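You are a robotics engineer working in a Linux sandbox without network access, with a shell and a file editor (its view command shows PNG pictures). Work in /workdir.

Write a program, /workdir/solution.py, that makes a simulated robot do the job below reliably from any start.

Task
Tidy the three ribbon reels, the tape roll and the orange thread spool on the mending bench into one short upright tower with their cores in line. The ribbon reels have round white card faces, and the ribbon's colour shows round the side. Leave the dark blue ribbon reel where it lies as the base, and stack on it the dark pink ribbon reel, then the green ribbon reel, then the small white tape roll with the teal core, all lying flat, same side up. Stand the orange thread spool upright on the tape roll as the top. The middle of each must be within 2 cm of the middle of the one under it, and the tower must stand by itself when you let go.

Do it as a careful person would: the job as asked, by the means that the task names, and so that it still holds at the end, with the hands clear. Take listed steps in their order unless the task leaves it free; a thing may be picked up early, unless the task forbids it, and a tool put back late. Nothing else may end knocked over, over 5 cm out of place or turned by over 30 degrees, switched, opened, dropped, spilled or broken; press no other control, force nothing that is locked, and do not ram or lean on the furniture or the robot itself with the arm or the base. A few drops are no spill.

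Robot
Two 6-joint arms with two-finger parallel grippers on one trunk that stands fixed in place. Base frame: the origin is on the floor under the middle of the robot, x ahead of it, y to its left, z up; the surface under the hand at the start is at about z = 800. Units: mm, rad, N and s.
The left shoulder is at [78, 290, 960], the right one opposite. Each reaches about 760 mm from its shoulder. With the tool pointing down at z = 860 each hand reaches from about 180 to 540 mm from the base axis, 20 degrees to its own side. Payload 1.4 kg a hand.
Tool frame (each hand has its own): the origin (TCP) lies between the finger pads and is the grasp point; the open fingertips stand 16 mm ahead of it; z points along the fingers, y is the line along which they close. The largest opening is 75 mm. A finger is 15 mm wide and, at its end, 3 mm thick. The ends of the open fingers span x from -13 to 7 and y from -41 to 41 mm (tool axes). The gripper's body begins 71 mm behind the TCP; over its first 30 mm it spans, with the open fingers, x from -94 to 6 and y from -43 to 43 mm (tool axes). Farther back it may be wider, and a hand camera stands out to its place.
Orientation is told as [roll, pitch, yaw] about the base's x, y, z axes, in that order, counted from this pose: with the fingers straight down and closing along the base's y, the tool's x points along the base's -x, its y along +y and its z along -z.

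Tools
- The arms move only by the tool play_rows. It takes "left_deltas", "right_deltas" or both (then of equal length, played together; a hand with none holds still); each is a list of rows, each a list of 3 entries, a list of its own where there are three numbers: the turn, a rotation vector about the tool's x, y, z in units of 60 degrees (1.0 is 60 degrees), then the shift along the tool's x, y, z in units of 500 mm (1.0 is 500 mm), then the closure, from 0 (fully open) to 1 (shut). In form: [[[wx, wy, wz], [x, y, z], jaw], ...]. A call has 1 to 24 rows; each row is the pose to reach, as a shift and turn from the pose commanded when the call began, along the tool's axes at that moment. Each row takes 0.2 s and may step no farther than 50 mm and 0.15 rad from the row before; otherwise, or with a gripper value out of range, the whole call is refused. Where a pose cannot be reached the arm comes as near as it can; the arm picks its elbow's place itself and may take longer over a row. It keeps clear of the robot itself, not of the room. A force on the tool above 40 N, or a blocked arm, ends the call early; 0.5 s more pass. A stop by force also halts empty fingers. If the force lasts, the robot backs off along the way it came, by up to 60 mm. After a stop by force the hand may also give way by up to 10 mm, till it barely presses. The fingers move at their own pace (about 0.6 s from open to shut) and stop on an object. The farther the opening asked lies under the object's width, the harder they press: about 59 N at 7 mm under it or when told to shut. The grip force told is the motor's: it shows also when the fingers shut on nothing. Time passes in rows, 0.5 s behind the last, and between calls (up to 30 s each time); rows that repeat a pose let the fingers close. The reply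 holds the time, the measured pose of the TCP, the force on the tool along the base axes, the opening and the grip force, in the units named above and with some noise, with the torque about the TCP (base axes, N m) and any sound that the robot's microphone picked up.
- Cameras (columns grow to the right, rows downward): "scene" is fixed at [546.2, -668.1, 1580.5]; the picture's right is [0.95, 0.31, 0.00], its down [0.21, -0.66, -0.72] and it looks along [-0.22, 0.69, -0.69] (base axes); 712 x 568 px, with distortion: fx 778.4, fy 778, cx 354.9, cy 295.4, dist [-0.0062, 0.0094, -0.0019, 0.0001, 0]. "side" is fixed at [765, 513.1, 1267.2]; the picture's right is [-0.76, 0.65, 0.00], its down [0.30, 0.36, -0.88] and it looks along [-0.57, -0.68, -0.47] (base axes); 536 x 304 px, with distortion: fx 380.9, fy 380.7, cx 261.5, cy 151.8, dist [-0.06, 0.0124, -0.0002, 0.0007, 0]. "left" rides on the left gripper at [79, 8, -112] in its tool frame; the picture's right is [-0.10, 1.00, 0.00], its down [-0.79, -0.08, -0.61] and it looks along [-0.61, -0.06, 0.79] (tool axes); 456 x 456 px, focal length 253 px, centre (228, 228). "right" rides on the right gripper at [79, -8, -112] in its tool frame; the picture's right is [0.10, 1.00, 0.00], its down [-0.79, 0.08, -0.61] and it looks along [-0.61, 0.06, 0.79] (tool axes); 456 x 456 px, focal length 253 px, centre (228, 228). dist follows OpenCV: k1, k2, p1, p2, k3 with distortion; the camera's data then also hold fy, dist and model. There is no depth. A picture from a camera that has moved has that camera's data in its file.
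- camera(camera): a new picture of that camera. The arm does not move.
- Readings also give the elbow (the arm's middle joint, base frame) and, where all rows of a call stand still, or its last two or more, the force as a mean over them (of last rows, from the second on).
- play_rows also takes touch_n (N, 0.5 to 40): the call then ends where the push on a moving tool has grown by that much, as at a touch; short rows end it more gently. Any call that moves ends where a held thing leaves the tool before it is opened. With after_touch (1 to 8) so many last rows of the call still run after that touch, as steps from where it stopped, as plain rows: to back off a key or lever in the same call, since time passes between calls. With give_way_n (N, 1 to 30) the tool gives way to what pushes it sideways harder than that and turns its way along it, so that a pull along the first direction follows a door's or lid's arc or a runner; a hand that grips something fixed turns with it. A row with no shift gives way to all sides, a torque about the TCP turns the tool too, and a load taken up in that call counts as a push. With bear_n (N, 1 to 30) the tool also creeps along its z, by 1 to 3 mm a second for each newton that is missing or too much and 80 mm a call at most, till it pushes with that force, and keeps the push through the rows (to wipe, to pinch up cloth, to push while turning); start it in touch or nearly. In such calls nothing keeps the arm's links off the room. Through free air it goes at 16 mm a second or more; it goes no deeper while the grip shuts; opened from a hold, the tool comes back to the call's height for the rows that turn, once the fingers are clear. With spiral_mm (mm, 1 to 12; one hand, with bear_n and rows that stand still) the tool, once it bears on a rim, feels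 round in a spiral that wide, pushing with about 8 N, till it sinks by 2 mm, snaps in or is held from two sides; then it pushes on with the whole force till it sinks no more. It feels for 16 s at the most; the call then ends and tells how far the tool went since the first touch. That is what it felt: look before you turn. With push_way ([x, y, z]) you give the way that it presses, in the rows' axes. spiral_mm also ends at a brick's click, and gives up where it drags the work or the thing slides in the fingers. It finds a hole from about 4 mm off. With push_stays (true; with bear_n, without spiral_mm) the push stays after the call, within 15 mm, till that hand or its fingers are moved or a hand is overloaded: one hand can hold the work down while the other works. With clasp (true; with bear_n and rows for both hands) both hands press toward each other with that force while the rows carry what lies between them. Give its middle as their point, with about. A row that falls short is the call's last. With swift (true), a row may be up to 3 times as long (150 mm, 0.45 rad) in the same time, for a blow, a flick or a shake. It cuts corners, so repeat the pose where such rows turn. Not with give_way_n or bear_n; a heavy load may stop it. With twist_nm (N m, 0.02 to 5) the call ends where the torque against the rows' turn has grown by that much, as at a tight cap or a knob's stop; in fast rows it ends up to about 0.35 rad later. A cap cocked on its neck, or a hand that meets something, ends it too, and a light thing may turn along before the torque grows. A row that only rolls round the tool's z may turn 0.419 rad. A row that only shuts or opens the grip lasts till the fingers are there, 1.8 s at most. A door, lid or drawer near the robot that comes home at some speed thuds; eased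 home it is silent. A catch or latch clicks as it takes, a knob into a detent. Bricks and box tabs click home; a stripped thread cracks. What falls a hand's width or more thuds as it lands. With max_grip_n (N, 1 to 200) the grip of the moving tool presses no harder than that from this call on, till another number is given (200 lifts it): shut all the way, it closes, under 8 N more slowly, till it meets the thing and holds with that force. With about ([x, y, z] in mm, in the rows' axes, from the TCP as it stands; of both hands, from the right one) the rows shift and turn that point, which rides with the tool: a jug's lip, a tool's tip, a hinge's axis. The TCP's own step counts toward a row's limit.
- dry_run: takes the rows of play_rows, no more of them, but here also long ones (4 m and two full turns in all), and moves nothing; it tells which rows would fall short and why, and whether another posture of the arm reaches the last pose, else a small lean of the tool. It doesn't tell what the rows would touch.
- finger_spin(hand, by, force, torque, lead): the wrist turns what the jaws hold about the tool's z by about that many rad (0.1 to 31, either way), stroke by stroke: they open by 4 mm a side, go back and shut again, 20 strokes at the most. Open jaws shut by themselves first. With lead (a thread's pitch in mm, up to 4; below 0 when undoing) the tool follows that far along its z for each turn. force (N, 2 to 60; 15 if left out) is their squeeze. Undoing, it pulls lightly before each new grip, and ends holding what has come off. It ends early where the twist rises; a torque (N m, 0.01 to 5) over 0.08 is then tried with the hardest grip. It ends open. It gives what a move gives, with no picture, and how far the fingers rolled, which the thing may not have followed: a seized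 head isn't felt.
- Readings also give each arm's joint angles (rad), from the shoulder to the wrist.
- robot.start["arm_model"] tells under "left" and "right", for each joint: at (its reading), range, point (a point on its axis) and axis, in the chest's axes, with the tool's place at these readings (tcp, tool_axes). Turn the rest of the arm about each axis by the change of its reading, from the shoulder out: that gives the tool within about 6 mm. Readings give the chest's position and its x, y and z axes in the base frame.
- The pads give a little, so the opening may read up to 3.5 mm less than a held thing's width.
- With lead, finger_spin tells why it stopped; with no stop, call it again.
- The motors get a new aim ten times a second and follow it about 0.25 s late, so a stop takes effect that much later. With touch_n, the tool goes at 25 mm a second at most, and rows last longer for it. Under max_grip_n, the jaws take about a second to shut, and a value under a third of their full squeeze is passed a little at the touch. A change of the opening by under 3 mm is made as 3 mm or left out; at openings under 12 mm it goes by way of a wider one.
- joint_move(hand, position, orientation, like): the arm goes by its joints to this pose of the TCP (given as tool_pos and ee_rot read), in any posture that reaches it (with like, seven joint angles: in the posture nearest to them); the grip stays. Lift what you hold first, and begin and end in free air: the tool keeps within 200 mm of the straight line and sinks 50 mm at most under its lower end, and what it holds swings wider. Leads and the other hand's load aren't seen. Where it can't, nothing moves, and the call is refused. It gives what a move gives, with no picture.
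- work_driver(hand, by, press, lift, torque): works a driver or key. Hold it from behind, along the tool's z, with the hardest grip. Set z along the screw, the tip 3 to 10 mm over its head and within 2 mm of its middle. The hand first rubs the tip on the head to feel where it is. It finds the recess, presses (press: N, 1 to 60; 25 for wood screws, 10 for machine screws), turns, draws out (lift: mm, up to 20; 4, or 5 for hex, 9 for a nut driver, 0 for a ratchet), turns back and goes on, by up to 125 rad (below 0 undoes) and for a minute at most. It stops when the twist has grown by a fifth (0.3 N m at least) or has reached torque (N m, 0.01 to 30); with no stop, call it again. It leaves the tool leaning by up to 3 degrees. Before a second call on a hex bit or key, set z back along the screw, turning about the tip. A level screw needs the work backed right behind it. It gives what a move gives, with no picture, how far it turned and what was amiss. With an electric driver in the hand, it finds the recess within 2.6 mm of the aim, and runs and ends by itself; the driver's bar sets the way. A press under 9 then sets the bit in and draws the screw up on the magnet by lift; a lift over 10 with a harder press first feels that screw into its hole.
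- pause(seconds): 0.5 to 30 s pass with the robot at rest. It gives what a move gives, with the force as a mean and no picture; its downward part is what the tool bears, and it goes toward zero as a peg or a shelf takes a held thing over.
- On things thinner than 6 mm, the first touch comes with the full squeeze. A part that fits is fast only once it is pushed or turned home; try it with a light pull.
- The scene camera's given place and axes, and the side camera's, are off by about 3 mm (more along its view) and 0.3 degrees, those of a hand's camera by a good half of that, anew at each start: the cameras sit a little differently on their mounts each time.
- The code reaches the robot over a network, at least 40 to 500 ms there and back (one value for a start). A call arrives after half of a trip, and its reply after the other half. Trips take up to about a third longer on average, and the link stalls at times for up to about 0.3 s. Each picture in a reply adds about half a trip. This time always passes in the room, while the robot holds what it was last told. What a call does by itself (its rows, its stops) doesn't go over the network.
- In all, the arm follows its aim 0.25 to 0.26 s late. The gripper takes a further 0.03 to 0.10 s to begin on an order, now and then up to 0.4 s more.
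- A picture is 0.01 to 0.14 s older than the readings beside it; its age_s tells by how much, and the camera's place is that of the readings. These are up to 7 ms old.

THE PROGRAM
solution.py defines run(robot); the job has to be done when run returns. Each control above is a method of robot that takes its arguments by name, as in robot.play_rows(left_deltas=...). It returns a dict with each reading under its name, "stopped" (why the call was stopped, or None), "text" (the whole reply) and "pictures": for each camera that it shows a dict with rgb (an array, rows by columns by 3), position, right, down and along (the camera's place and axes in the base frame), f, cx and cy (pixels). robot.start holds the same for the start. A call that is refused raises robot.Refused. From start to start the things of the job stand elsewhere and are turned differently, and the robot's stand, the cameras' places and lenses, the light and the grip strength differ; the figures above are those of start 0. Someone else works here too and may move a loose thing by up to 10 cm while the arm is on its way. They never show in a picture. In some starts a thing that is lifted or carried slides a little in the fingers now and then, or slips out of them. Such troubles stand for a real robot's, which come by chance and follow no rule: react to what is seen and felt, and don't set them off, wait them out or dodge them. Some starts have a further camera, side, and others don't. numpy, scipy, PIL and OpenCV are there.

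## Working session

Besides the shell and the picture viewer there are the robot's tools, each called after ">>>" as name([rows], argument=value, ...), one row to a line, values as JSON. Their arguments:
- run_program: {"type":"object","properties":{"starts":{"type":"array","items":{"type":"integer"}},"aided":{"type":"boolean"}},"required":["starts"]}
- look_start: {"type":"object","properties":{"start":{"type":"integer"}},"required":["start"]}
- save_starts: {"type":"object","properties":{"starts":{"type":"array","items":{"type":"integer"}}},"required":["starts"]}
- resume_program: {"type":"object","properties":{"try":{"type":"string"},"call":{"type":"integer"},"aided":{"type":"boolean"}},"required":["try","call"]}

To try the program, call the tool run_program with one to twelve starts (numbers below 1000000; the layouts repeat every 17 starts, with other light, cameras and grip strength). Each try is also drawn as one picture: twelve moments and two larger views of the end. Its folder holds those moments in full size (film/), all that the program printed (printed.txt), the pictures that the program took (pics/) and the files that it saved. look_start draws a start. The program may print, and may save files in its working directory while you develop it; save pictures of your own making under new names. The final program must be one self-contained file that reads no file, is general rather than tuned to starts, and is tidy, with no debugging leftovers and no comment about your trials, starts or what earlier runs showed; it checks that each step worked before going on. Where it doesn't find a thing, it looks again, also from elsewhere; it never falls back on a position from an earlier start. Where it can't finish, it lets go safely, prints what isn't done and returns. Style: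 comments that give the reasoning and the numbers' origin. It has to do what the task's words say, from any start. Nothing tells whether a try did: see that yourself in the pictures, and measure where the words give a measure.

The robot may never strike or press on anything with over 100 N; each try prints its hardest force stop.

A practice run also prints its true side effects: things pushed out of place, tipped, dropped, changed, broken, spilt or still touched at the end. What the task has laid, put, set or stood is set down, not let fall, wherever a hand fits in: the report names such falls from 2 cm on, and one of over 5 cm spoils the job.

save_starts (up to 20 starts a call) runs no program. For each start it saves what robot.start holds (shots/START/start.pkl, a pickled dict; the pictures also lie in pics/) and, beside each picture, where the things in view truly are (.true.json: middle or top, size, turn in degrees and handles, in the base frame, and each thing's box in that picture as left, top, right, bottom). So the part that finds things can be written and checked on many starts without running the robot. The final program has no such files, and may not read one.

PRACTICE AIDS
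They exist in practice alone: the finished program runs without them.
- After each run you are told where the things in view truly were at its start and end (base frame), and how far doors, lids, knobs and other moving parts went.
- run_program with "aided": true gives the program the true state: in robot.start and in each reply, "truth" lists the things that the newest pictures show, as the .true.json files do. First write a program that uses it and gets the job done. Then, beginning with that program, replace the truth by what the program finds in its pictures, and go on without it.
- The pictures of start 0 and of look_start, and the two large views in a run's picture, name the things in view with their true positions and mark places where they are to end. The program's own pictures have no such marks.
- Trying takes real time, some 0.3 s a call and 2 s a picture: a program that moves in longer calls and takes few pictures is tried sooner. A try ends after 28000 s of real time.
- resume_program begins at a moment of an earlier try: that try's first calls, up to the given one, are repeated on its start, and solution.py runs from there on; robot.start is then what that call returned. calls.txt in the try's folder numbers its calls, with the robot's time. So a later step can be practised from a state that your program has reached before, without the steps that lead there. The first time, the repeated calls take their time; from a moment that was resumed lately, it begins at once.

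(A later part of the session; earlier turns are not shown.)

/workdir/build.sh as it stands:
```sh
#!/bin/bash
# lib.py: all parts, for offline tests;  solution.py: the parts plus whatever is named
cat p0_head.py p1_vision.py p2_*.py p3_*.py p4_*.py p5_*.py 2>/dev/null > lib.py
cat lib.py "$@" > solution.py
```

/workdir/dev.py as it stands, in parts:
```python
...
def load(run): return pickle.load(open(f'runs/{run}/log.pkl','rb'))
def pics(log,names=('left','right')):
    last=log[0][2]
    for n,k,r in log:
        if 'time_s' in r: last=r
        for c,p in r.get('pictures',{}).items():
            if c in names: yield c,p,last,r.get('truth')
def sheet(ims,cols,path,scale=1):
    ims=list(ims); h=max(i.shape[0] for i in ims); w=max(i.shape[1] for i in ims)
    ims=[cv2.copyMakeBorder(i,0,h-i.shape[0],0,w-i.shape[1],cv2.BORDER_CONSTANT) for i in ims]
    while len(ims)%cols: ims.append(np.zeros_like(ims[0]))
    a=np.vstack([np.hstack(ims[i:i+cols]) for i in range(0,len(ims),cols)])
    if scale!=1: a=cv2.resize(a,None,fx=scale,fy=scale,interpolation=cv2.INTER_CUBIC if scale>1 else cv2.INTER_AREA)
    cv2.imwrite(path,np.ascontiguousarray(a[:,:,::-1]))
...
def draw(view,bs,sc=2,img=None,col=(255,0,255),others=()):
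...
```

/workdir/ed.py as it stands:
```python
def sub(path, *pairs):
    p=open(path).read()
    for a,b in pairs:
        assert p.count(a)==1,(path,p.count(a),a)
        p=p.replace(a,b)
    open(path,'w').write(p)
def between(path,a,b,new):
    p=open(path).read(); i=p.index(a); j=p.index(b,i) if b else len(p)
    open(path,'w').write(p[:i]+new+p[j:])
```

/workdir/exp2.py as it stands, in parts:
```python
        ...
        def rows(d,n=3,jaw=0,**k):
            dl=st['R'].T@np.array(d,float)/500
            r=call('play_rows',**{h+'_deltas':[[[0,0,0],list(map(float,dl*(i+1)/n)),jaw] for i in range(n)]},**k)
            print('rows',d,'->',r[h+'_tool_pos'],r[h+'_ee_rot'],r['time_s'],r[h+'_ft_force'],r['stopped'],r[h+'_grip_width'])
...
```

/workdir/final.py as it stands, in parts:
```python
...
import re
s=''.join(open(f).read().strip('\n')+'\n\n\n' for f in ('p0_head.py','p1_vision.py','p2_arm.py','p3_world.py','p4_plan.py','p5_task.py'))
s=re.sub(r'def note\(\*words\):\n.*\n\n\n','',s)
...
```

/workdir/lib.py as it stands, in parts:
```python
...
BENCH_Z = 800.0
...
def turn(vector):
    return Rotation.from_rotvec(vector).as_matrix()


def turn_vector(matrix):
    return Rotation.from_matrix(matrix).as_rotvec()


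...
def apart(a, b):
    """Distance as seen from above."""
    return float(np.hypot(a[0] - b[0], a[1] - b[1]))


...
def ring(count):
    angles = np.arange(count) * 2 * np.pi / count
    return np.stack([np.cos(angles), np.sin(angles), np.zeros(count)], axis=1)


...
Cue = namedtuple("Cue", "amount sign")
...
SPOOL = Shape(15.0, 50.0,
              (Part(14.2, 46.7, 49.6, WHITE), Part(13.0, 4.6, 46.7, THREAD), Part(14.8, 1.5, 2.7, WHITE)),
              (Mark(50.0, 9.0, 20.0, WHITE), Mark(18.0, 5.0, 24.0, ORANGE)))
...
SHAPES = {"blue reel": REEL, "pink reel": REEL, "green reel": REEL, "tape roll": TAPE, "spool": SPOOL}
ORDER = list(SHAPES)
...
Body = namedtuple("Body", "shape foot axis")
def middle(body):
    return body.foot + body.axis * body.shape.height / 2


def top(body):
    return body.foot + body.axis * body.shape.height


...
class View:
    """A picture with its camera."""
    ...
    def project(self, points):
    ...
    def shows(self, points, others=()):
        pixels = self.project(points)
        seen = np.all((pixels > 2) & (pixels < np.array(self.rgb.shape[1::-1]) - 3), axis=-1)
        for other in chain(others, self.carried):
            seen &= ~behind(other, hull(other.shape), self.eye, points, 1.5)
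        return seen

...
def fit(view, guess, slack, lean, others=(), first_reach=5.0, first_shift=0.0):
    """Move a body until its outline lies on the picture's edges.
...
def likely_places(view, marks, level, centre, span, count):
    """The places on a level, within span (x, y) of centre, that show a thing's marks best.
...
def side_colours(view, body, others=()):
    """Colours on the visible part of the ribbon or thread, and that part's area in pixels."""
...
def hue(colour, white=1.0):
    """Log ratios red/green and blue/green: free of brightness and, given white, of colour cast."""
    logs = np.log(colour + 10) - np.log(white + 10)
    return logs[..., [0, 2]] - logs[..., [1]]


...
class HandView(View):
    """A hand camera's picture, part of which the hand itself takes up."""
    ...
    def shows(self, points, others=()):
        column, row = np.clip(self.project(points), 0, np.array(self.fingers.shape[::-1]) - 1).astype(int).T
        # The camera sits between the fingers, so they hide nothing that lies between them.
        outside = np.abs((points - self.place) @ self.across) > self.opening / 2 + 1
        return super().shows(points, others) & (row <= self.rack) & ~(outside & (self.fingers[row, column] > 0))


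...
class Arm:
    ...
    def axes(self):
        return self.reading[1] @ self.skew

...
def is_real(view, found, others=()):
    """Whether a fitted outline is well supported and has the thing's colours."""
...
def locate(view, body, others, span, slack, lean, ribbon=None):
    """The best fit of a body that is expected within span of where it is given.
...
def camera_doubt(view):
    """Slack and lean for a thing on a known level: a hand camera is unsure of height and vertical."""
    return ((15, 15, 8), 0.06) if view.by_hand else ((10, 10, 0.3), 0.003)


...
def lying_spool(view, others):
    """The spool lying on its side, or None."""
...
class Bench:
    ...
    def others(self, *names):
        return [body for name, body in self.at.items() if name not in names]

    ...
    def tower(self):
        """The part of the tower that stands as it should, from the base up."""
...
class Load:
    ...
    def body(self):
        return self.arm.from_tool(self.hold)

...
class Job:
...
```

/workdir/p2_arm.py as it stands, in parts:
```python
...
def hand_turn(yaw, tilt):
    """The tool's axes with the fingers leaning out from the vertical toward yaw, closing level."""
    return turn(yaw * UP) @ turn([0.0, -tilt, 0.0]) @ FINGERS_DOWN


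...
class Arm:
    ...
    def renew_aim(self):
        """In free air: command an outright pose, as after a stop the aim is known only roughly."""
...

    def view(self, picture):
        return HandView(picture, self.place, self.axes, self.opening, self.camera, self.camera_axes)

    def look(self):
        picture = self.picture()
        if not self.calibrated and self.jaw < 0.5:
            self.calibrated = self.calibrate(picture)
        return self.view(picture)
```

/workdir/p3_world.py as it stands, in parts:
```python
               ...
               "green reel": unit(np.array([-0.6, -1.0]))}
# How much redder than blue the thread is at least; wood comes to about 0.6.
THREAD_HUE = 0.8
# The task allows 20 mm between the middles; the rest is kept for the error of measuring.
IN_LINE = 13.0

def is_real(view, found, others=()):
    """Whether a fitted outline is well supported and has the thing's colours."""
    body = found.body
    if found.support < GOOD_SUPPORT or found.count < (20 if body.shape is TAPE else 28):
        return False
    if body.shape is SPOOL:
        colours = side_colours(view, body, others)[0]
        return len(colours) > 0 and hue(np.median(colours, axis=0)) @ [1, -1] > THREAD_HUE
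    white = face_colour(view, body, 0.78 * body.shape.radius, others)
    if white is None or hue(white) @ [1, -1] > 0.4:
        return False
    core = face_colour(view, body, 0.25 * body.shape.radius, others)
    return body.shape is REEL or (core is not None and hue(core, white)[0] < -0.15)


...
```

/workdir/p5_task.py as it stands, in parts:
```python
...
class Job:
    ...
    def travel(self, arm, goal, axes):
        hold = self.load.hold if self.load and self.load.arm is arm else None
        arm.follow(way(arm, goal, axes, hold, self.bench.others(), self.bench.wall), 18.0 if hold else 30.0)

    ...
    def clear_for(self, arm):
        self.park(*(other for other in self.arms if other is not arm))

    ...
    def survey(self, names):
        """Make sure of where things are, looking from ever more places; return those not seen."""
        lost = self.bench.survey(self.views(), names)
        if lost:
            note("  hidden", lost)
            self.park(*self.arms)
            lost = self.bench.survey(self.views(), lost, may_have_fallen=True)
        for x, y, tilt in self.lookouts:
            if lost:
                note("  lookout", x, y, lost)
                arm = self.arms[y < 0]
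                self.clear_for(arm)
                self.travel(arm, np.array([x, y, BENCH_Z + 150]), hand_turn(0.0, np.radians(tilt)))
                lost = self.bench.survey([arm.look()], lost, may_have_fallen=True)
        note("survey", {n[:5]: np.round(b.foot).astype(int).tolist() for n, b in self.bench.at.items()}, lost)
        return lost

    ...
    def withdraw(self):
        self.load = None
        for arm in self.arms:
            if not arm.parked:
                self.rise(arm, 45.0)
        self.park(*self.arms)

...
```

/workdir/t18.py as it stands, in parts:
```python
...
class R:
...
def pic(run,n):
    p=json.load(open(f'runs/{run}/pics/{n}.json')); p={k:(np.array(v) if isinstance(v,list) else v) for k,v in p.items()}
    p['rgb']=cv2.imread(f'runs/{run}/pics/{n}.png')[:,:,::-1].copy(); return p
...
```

View /workdir/viz/a.png

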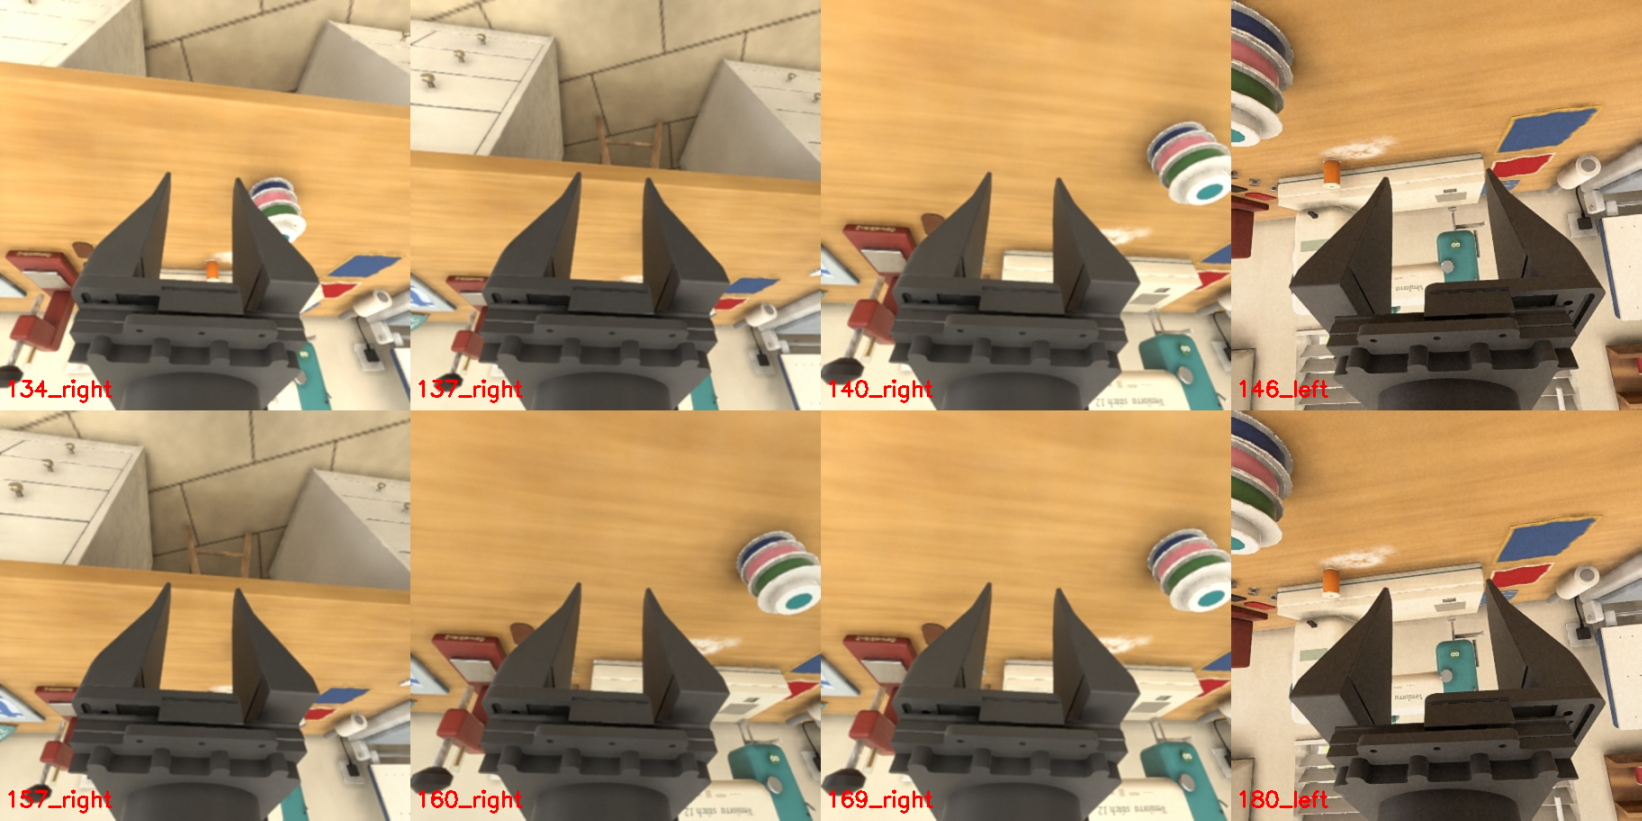

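```bash
cd /workdir && cat > t22.py <<'EOF'
from t18 import *
j=L.Job(R(pickle.load(open('shots/1/start.pkl','rb')))); b=j.bench
for n in L.ORDER[1:4]: b.at[n]=L.Body(L.SHAPES[n],L.top(b.at[b.tower()[-1]]),L.UP)
del b.at['spool']
def handview(arm,p,d=np.zeros(3),r=np.zeros(3),op=62.):
    ca=np.column_stack([p[k] for k in('right','down','along')]); axes=ca@arm.camera_axes.T
    u,_,vt=np.linalg.svd(axes); axes=u@vt
    place=p['position']-axes@np.array([79,8*arm.side,-112.])
    return L.HandView(p,place+d,L.turn(r)@axes,op,arm.camera,arm.camera_axes)
if __name__=='__main__':
    rng=np.random.default_rng(0)
    for n in ('146_left','180_left'):
        p=pic('021_start18',n)
        for k in range(6):
            v=handview(j.arms[0],p,rng.normal(0,4,3)*(k>0),rng.normal(0,.025,3)*(k>0))
            out=[]
            for foot in L.likely_places(v,L.SPOOL.marks,800,L.BENCH_MIDDLE,L.BENCH_SPAN,6):
                f=L.fit(v,L.Body(L.SPOOL,foot,L.UP),*L.camera_doubt(v),b.others())
                if L.apart(foot,[759,-67])<70: out.append('%s->%s s%.2f n%d %s'%(foot[:2],f.body.foot.round(),f.support,f.count,L.is_real(v,f,b.others())))
            print(n,k,out)
    for n in ('160_right','169_right'):
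        p=pic('021_start18',n)
        for k in range(5):
            v=handview(j.arms[1],p,rng.normal(0,4,3)*(k>0),rng.normal(0,.025,3)*(k>0),42.)
            ly=L.lying_spool(v,b.others())
            if ly:
                f=L.fit(v,ly,1,0.01,b.others(),2.0); c=np.median(L.side_colours(v,ly,b.others())[0],axis=0)
                print(n,k,L.middle(ly),v.project(L.middle(ly)),f.support,f.count,c,L.hue(c))
            else: print(n,k,None)
EOF
python3 t22.py
```

```text
146_left 0 ['[788. -18.]->[791. -19. 804.] s0.45 n39 False']
146_left 1 ['[746.   0.]->[739.  -0. 801.] s0.35 n30 False']
146_left 2 ['[784. -26.]->[783. -25. 806.] s0.43 n37 False']
146_left 3 ['[790.  -6.]->[796.  -7. 803.] s0.47 n40 False', '[ 798. -108.]->[ 800. -112.  804.] s0.35 n30 False']
146_left 4 ['[740.   0.]->[734.  -0. 800.] s0.34 n29 False', '[804. -22.]->[798. -21. 808.] s0.43 n37 False']
146_left 5 ['[774. -12.]->[786. -15. 801.] s0.47 n40 False', '[ 786. -112.]->[ 789. -119.  803.] s0.35 n30 False']
180_left 0 ['[788. -20.]->[787. -18. 806.] s0.42 n36 False']
180_left 1 []
180_left 2 []
180_left 3 ['[738.  -2.]->[734.  -3. 800.] s0.34 n29 False']
180_left 4 ['[742. -12.]->[737. -13. 799.] s0.36 n31 False']
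180_left 5 ['[760.  -4.]->[755.  -6. 801.] s0.38 n33 False']
160_right 0 None
160_right 1 None
160_right 2 None
160_right 3 None
160_right 4 None
169_right 0 None
169_right 1 None
169_right 2 None
169_right 3 None
169_right 4 None
```

```bash
cd /workdir && cat > t23.py <<'EOF'
from t18 import *
import glob,re,os
TR={}
for s in range(17):
    for f in glob.glob(f'shots/{s}/pics/*.true.json'):
        for t in json.load(open(f))['things']:
            if t['name']=='thread spool': TR[s]=np.array([*t['centre'][:2],800.])
if __name__=='__main__':
    seen=set(); rows=[]
    for d in sorted(glob.glob('runs/0*')):
        s=int(d.split('start')[1])
        if s in seen: continue
        seen.add(s)
        for c in ('scene','side','left','right'):
            if not os.path.exists(f'{d}/pics/000_{c}.png'): continue
            v=L.View(pic(d[5:],'000_'+c)); v.by_hand=c in('left','right')
            f=L.locate(v,L.Body(L.SPOOL,TR[s%17],L.UP),[],20,*L.camera_doubt(v))
            if f.support>.7 and f.count>35:
                col=np.median(L.side_colours(v,f.body)[0],axis=0); rows.append((*L.hue(col),L.hue(col)@[1,-1],*col,s,len(c)))
    a=np.array(rows); print(len(a)); print(np.percentile(a[:,:6],[0,1,5,25,50,75,95,99,100],axis=0))
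    print(a[np.argsort(-a[:,1])[:6]])
    im=pic('021_start18','160_right')['rgb'].astype(float)
    for n,(x,y) in dict(tag=(124,248),press=(70,262),press2=(60,345),wood=(200,100)).items(): print(n,im[y,x],L.hue(im[y-1:y+2,x-1:x+2].mean((0,1))))
    im=pic('021_start18','146_left')['rgb'].astype(float)
    for n,(x,y) in dict(spool=(111,193),patch=(325,185),wood=(200,100)).items(): print(n,im[y,x],L.hue(im[y-1:y+2,x-1:x+2].mean((0,1))))
EOF
python3 t23.py
```

```text
210
[[  0.43  -1.03   0.92  72.29  34.73   8.2 ]
 [  0.49  -1.01   1.24  78.67  40.41  10.14]
 [  0.53  -0.97   1.27  90.38  44.36  12.84]
 [  0.56  -0.89   1.37 112.2   57.23  18.23]
 [  0.59  -0.85   1.44 134.89  69.53  23.8 ]
 [  0.62  -0.8    1.51 157.48  83.08  30.3 ]
 [  0.65  -0.74   1.61 180.54  99.08  37.83]
 [  0.69  -0.68   1.66 196.96 108.09  43.54]
 [  0.7   -0.48   1.71 200.95 113.05  48.59]]
[[     0.43     -0.48      0.92    104.66     64.29     35.81     64.        5.  ]
 [     0.55     -0.64      1.19    100.76     54.18     23.74   7001.        5.  ]
 [     0.56     -0.68      1.24    112.2      59.94     25.29   7005.        5.  ]
 [     0.56     -0.69      1.25     78.57     40.56     15.46 480021.        5.  ]
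 [     0.54     -0.7       1.24    108.45     58.71     24.12  81234.        5.  ]
 [     0.56     -0.7       1.26    197.52    108.35     48.59     77.        5.  ]]
tag [109.  68.  43.] [ 0.41 -0.39]
press [144.  71.  57.] [ 0.66 -0.18]
press2 [115.  62.  50.] [ 0.57 -0.21]
wood [210. 159.  91.] [ 0.27 -0.52]
spool [213. 110.  33.] [ 0.64 -1.01]
patch [189.  51.  48.] [ 1.23 -0.07]
wood [210. 150.  84.] [ 0.31 -0.54]
```

```bash
cd /workdir && cat t11.py | head -40; cat > t24.py <<'EOF'
from t23 import *
from t22 import handview,j,b
from multiprocessing import Pool
import sys
M=L.Mark
O2=L.Cue(lambda r,g,b:150*np.clip(np.minimum((g+10)/(b+10)-1.6,(r+10)/(g+10)-1.4)/0.25,0,1),1)
W=L.SPOOL.marks[0]
VAR={'old':L.SPOOL.marks,'new':(W,M(18.,5.,24.,O2)),'two':(W,M(14.,5.,24.,O2),M(26.,5.,24.,O2))}
def found(v,marks,tr,tol,others=()):
    for i,foot in enumerate(L.likely_places(v,marks,800,L.BENCH_MIDDLE,L.BENCH_SPAN,6)):
        if L.apart(foot,tr)>tol+25: continue
        f=L.fit(v,L.Body(L.SPOOL,foot,L.UP),*L.camera_doubt(v),others)
        if L.is_real(v,f,others) and L.apart(f.body.foot,tr)<tol: return i+1
    return 0
def one(a):
    d,c,s=a
    v=L.View(pic(d,'000_'+c)); v.by_hand=c in('left','right')
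    f=L.locate(v,L.Body(L.SPOOL,TR[s%17],L.UP),[],20,*L.camera_doubt(v))
    if not L.is_real(v,f): return None
    return a,[found(v,m,TR[s%17],35) for m in VAR.values()]
if __name__=='__main__':
    rng=np.random.default_rng(0)
    for n in ('146_left','180_left'):
        p=pic('021_start18',n)
        for k in range(6):
            v=handview(j.arms[0],p,rng.normal(0,4,3)*(k>0),rng.normal(0,.025,3)*(k>0))
            print(n,k,[found(v,m,np.array([759,-67]),70,b.others()) for m in VAR.values()])
    seen=set(); jobs=[]
    for d in sorted(glob.glob('runs/0*')):
        s=int(d.split('start')[1])
        if s in seen: continue
        seen.add(s); jobs+=[(d[5:],c,s) for c in ('scene','side','left','right') if os.path.exists(f'{d}/pics/000_{c}.png')]
    res=[r for r in Pool(2).map(one,jobs) if r]
    for c in ('scene','side','left','right'):
        a=np.array([r[1] for r in res if r[0][1]==c]).reshape(-1,len(VAR)); print(c,len(a),'found',(a>0).sum(0),'first',(a==1).sum(0))
    print([r for r in res if 0 in r[1]])
EOF
time python3 t24.py
```

```text
# replay every recorded hand locate with the present code
from dev import *
import sys,glob,time
from multiprocessing import Pool
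B=lambda p:L.Body(getattr(L,p[0]),p[1],p[2])
def one(d):
    out=[];S=[]
    run=d[5:]; log=load(run); recs=pickle.load(open(f'{d}/recs.pkl','rb'))
    for k,((i,a),b,o,args,r,sup,cnt) in enumerate(recs):
        if args[0]==16 or (run=='008_start33' and i>39): continue
        pic=list(log[i][2]['pictures'].values())[0]
        v=L.HandView(pic,*a); t=time.process_time(); f=L.locate(v,B(b),[B(x) for x in o],*args)
        dd=np.linalg.norm(f.body.foot-r[1]); S.append((b[0]=='REEL',sup,f.support,time.process_time()-t))
        if (dd>2.5 and max(sup,f.support)>.6) or (sup>=.65)!=(f.support>=.65) or f.support<.72: out.append(' '.join(map(str,(run,i,b[0],args[0],args[3:],'old',(r[1]-b[1]).round(1),round(sup,2),cnt,'new',(f.body.foot-b[1]).round(1),round(f.support,2),f.count))))
    return out,S
if __name__=='__main__':
    R=Pool(2).map(one,sorted(sum([glob.glob(f'runs/{a}*') for a in sys.argv[1:]],[])))
    for o,_ in R: [print(x) for x in o]
    S=np.array(sum([s for _,s in R],[])); m=S[:,0]>0
    print(len(S),'reel old',np.percentile(S[m,1],[1,5,25,50]),'new',np.percentile(S[m,2],[1,5,25,50]),'t',S[:,3].mean())
146_left 0 [0, 0, 0]
146_left 1 [0, 0, 0]
146_left 2 [0, 0, 0]
146_left 3 [0, 0, 0]
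146_left 4 [0, 0, 0]
146_left 5 [0, 0, 0]
180_left 0 [0, 0, 0]
180_left 1 [0, 0, 0]
180_left 2 [0, 0, 0]
180_left 3 [0, 0, 0]
180_left 4 [0, 0, 0]
180_left 5 [0, 0, 0]
scene 79 found [79 79 78] first [78 79 78]
side 79 found [79 79 79] first [72 77 79]
left 9 found [9 9 9] first [9 9 9]
right 48 found [48 47 48] first [44 45 48]
[(('010_start64', 'scene', 64), [1, 1, 0]), (('015_start81234', 'right', 81234), [1, 0, 1])]
real	1m48.006s
user	3m18.479s
sys	0m8.618s
```

```bash
cd /workdir && cat > t25.py <<'EOF'
from t24 import *
p=pic('021_start18','146_left'); v=handview(j.arms[0],p)
print(v.eye,v.rack,v.project(np.array([759,-67,825.])),v.shows(np.array([[759,-67,825.]]),b.others()))
print({n:x.foot for n,x in b.at.items()})
for nm,m in VAR.items():
    print(nm,[f[:2] for f in L.likely_places(v,m,800,L.BENCH_MIDDLE,L.BENCH_SPAN,6)])
    print(nm,[f[:2] for f in L.likely_places(v,m[1:],800,L.BENCH_MIDDLE,(400,440),6)])
f=L.locate(v,L.Body(L.SPOOL,np.array([759,-67,800.]),L.UP),b.others(),28,*L.camera_doubt(v)); print(f.body.foot,f.support,f.count)
sheet([draw(v,[f.body],sc=2)],1,'viz/a.png')
EOF
python3 t25.py
```

```text
[382.04 138.24 986.01] 291.8557492837107 [113.11 169.31] [ True]
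{'tape roll': array([522.65,  -2.95, 872.  ]), 'blue reel': array([522.65,  -2.95, 800.  ]), 'pink reel': array([522.65,  -2.95, 824.  ]), 'green reel': array([522.65,  -2.95, 848.  ])}
old [array([810., 232.]), array([786.,  28.]), array([728.,   2.]), array([788., -18.]), array([712.,  30.]), array([738., 236.])]
old [array([560., -30.]), array([ 832., -112.]), array([ 880., -140.]), array([784., -34.]), array([784., -20.]), array([906., 360.])]
new [array([808., 248.]), array([728.,   2.]), array([798., -64.]), array([676.,  54.]), array([710.,  32.]), array([792., -16.])]
new [array([ 820., -104.]), array([ 884., -140.]), array([846., -38.])]
two []
two [array([ 830., -110.]), array([ 894., -144.]), array([798., -88.])]
[765.08 -72.61 835.87] 0.9302325581395349 80
```

```bash
cd /workdir && cat > t25.py <<'EOF'
from t24 import *
rng=np.random.default_rng(0)
def one(a):
    n,k=a; rng=np.random.default_rng(k)
    p=pic('021_start18',n); d,r=rng.normal(0,4,3)*(k>0),rng.normal(0,.02,3)*(k>0)+np.array([0,.04,0])*(k%3)
    v0=handview(j.arms[0],p,d,r); out=[]
    for m in VAR.values():
        out.append([found(handview(j.arms[0],p,d,L.turn_vector(L.turn(q*v0.across)@L.turn(r))),m,np.array([759,-67]),70,b.others()) for q in (0,-.06,.06)])
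    return n,k,r.round(2),out
if __name__=='__main__':
    for o in Pool(2).imap(one,[(n,k) for n in ('146_left','180_left') for k in range(8)]): print(*o)
EOF
python3 t25.py
cat > t26.py <<'EOF'
from dev import *
import glob,os
for d in sorted(glob.glob('runs/01[123]*')):
    if not os.path.exists(d+'/log.pkl'): continue
    rows=[]
    for c,p,last,truth in pics(load(d[5:]),('scene','side','left','right')):
        for t in truth or []:
            if t['name']=='thread spool' and t['centre'][2]<819:
                v=L.View(p); v.by_hand=c in('left','right'); cen=np.array(t['centre'],float)
                if not v.shows(cen[None])[0]: continue
                f=max((L.locate(v,L.Body(L.SPOOL,cen-a*25,a),[],20,(20,20,10),.1) for a in L.ring(12)[:6]),key=lambda f:f.count*f.support)
                if f.support>.65 and f.count>27:
                    rows.append((c,L.hue(np.median(L.side_colours(v,f.body)[0],axis=0)).round(2).tolist()))
        if len(rows)>5: break
    print(d,rows,flush=True)
EOF
timeout 500 python3 t26.py
```

```text
146_left 0 [0. 0. 0.] [[0, 0, 0], [0, 0, 0], [0, 0, 0]]
146_left 1 [-0.03  0.06  0.01] [[0, 0, 1], [0, 0, 1], [0, 0, 1]]
146_left 2 [-0.05  0.12  0.02] [[1, 0, 1], [1, 0, 1], [1, 0, 1]]
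146_left 3 [-0.01 -0.01 -0.  ] [[0, 0, 0], [0, 0, 0], [0, 0, 0]]
146_left 4 [ 0.01  0.01 -0.  ] [[0, 0, 0], [0, 0, 0], [0, 0, 0]]
146_left 5 [0.01 0.1  0.  ] [[1, 0, 1], [1, 0, 1], [1, 0, 1]]
146_left 6 [-0.    0.02  0.03] [[0, 0, 1], [0, 0, 1], [1, 0, 1]]
146_left 7 [-0.02  0.03 -0.02] [[0, 0, 1], [0, 0, 1], [0, 0, 1]]
180_left 0 [0. 0. 0.] [[0, 0, 1], [0, 0, 1], [0, 0, 1]]
180_left 1 [-0.03  0.06  0.01] [[0, 0, 1], [0, 0, 1], [0, 0, 1]]
180_left 2 [-0.05  0.12  0.02] [[1, 0, 1], [1, 0, 1], [1, 1, 1]]
180_left 3 [-0.01 -0.01 -0.  ] [[0, 0, 0], [0, 0, 0], [0, 0, 0]]
180_left 4 [ 0.01  0.01 -0.  ] [[0, 0, 1], [0, 0, 1], [0, 0, 1]]
180_left 5 [0.01 0.1  0.  ] [[1, 2, 1], [1, 1, 1], [1, 1, 1]]
180_left 6 [-0.    0.02  0.03] [[0, 0, 1], [0, 0, 1], [0, 0, 1]]
180_left 7 [-0.02  0.03 -0.02] [[0, 0, 1], [0, 0, 1], [0, 0, 1]]
runs/011_start71 []
runs/011_start72 []
runs/011_start73 []
runs/011_start74 []
runs/011_start77 []
runs/011_start79 []
runs/012_start88 []
runs/012_start89 []
runs/012_start90 []
runs/012_start94 []
runs/013_start88 [('scene', [0.5, -0.71]), ('side', [0.61, -0.76]), ('scene', [0.5, -0.72]), ('side', [0.61, -0.74]), ('right', [0.53, -0.77]), ('right', [0.51, -0.71])]
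runs/013_start89 [('scene', [0.57, -0.76]), ('side', [0.58, -0.75]), ('scene', [0.57, -0.75]), ('right', [0.52, -0.67]), ('right', [0.53, -0.63]), ('right', [0.53, -0.62])]
runs/013_start90 []
runs/013_start94 [('side', [0.44, -0.7]), ('side', [0.44, -0.69]), ('left', [0.49, -0.71]), ('right', [0.55, -0.84]), ('side', [0.45, -0.7]), ('side', [0.44, -0.69])]
```

```bash
cd /workdir && cat > t27.py <<'EOF'
from t23 import *
ims=[]
for d in ['010_start64','014_start7001','014_start7005','015_start480021','015_start81234','020_start30','017_start13']:
    s=int(d.split('start')[1]); v=L.View(pic(d,'000_scene'))
    f=L.locate(v,L.Body(L.SPOOL,TR[s%17],L.UP),[],20,*L.camera_doubt(v)); c,area=L.side_colours(v,f.body)
    h=L.hue(c)@[1,-1]
    print(d,s%17,f.body.foot-TR[s%17],round(f.support,2),f.count,round(area),L.hue(np.median(c,axis=0)),np.percentile(h,[10,50,75,90]))
    x,y=v.project(L.middle(f.body)).astype(int); ims.append(cv2.resize(pic(d,'000_scene')['rgb'][max(y-35,0):y+35,x-35:x+35],None,fx=3,fy=3,interpolation=cv2.INTER_NEAREST))
sheet(ims,7,'viz/a.png')
EOF
python3 t27.py
```

```text
010_start64 13 [-3.05 -6.08  0.02] 0.86 60 139 [ 0.43 -0.48] [0.73 0.91 1.01 1.07]
014_start7001 14 [-3.36 -4.49  0.03] 0.91 67 213 [ 0.55 -0.64] [0.99 1.19 1.25 1.28]
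014_start7005 1 [ 4.64 -8.28  0.02] 0.87 65 217 [ 0.56 -0.68] [0.97 1.26 1.34 1.4 ]
015_start480021 9 [-0.91  1.51  0.02] 0.78 59 272 [ 0.56 -0.69] [1.04 1.25 1.3  1.34]
015_start81234 8 [ 1.75 -1.35  0.01] 0.79 62 306 [ 0.54 -0.7 ] [1.04 1.22 1.28 1.34]
020_start30 13 [ 1.76 -4.09  0.04] 0.93 75 444 [ 0.56 -0.83] [1.11 1.38 1.46 1.51]
017_start13 13 [ 2.8   1.39 -0.  ] 0.94 77 393 [ 0.59 -0.95] [1.26 1.52 1.61 1.66]
```

View /workdir/viz/a.png

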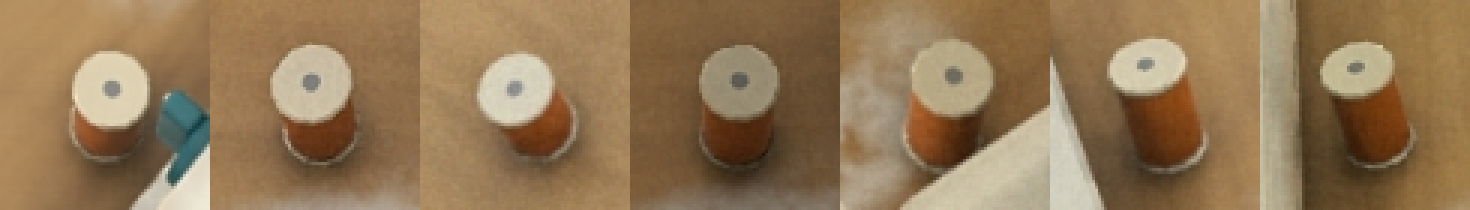

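```bash
cd /workdir && python3 - <<'EOF'
from ed import sub
sub('p3_world.py',('''# How much redder than blue the thread is at least; wood comes to about 0.6.
THREAD_HUE = 0.8
''','''# How much redder than blue the thread is at least: where a sliver of it shows under the white top,
# and where a lying spool shows its whole side. Wood and leather come to between 0.6 and 0.85.
THREAD_HUE, FULL_THREAD_HUE = 0.8, 1.0
'''),('''def is_real(view, found, others=()):
''','''def thread_hue(view, body, others):
    colours = side_colours(view, body, others)[0]
    return hue(np.median(colours, axis=0)) @ [1, -1] if len(colours) else 0.0


def is_real(view, found, others=()):
'''),('''        colours = side_colours(view, body, others)[0]
        return len(colours) > 0 and hue(np.median(colours, axis=0)) @ [1, -1] > THREAD_HUE
''','''        return thread_hue(view, body, others) > (THREAD_HUE if abs(body.axis[2]) > 0.7 else FULL_THREAD_HUE)
'''))
sub('p2_arm.py',('''    def view(self, picture):
        return HandView(picture, self.place, self.axes, self.opening, self.camera, self.camera_axes)
''','''    def view(self, picture, pitch=0.0):
        axes = self.axes @ turn([0.0, pitch, 0.0])
        return HandView(picture, self.place, axes, self.opening, self.camera, self.camera_axes)
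'''))
sub('p5_task.py',('''                lost = self.bench.survey([arm.look()], lost, may_have_fallen=True)
''','''                view = arm.look()
                # The hand may lean up to 6 degrees otherwise than read, which lifts far things off the bench.
                pitched = [arm.view(view.picture, pitch) for pitch in (0.0, 0.05, -0.05, 0.1, -0.1)]
                lost = self.bench.survey([view], self.bench.survey(pitched, lost), may_have_fallen=True)
'''))
EOF
cat > looks.py <<'EOF'


def run(robot):
    job = Job(robot)
    for arm in job.arms:
        arm.renew_aim()
    for x, y, tilt in job.lookouts:
        arm = job.arms[y < 0]
        job.clear_for(arm)
        job.travel(arm, np.array([x, y, BENCH_Z + 150]), hand_turn(0.0, np.radians(tilt)))
        arm.look()
    job.withdraw()
EOF
./build.sh looks.py
```

```text
(no output)
```

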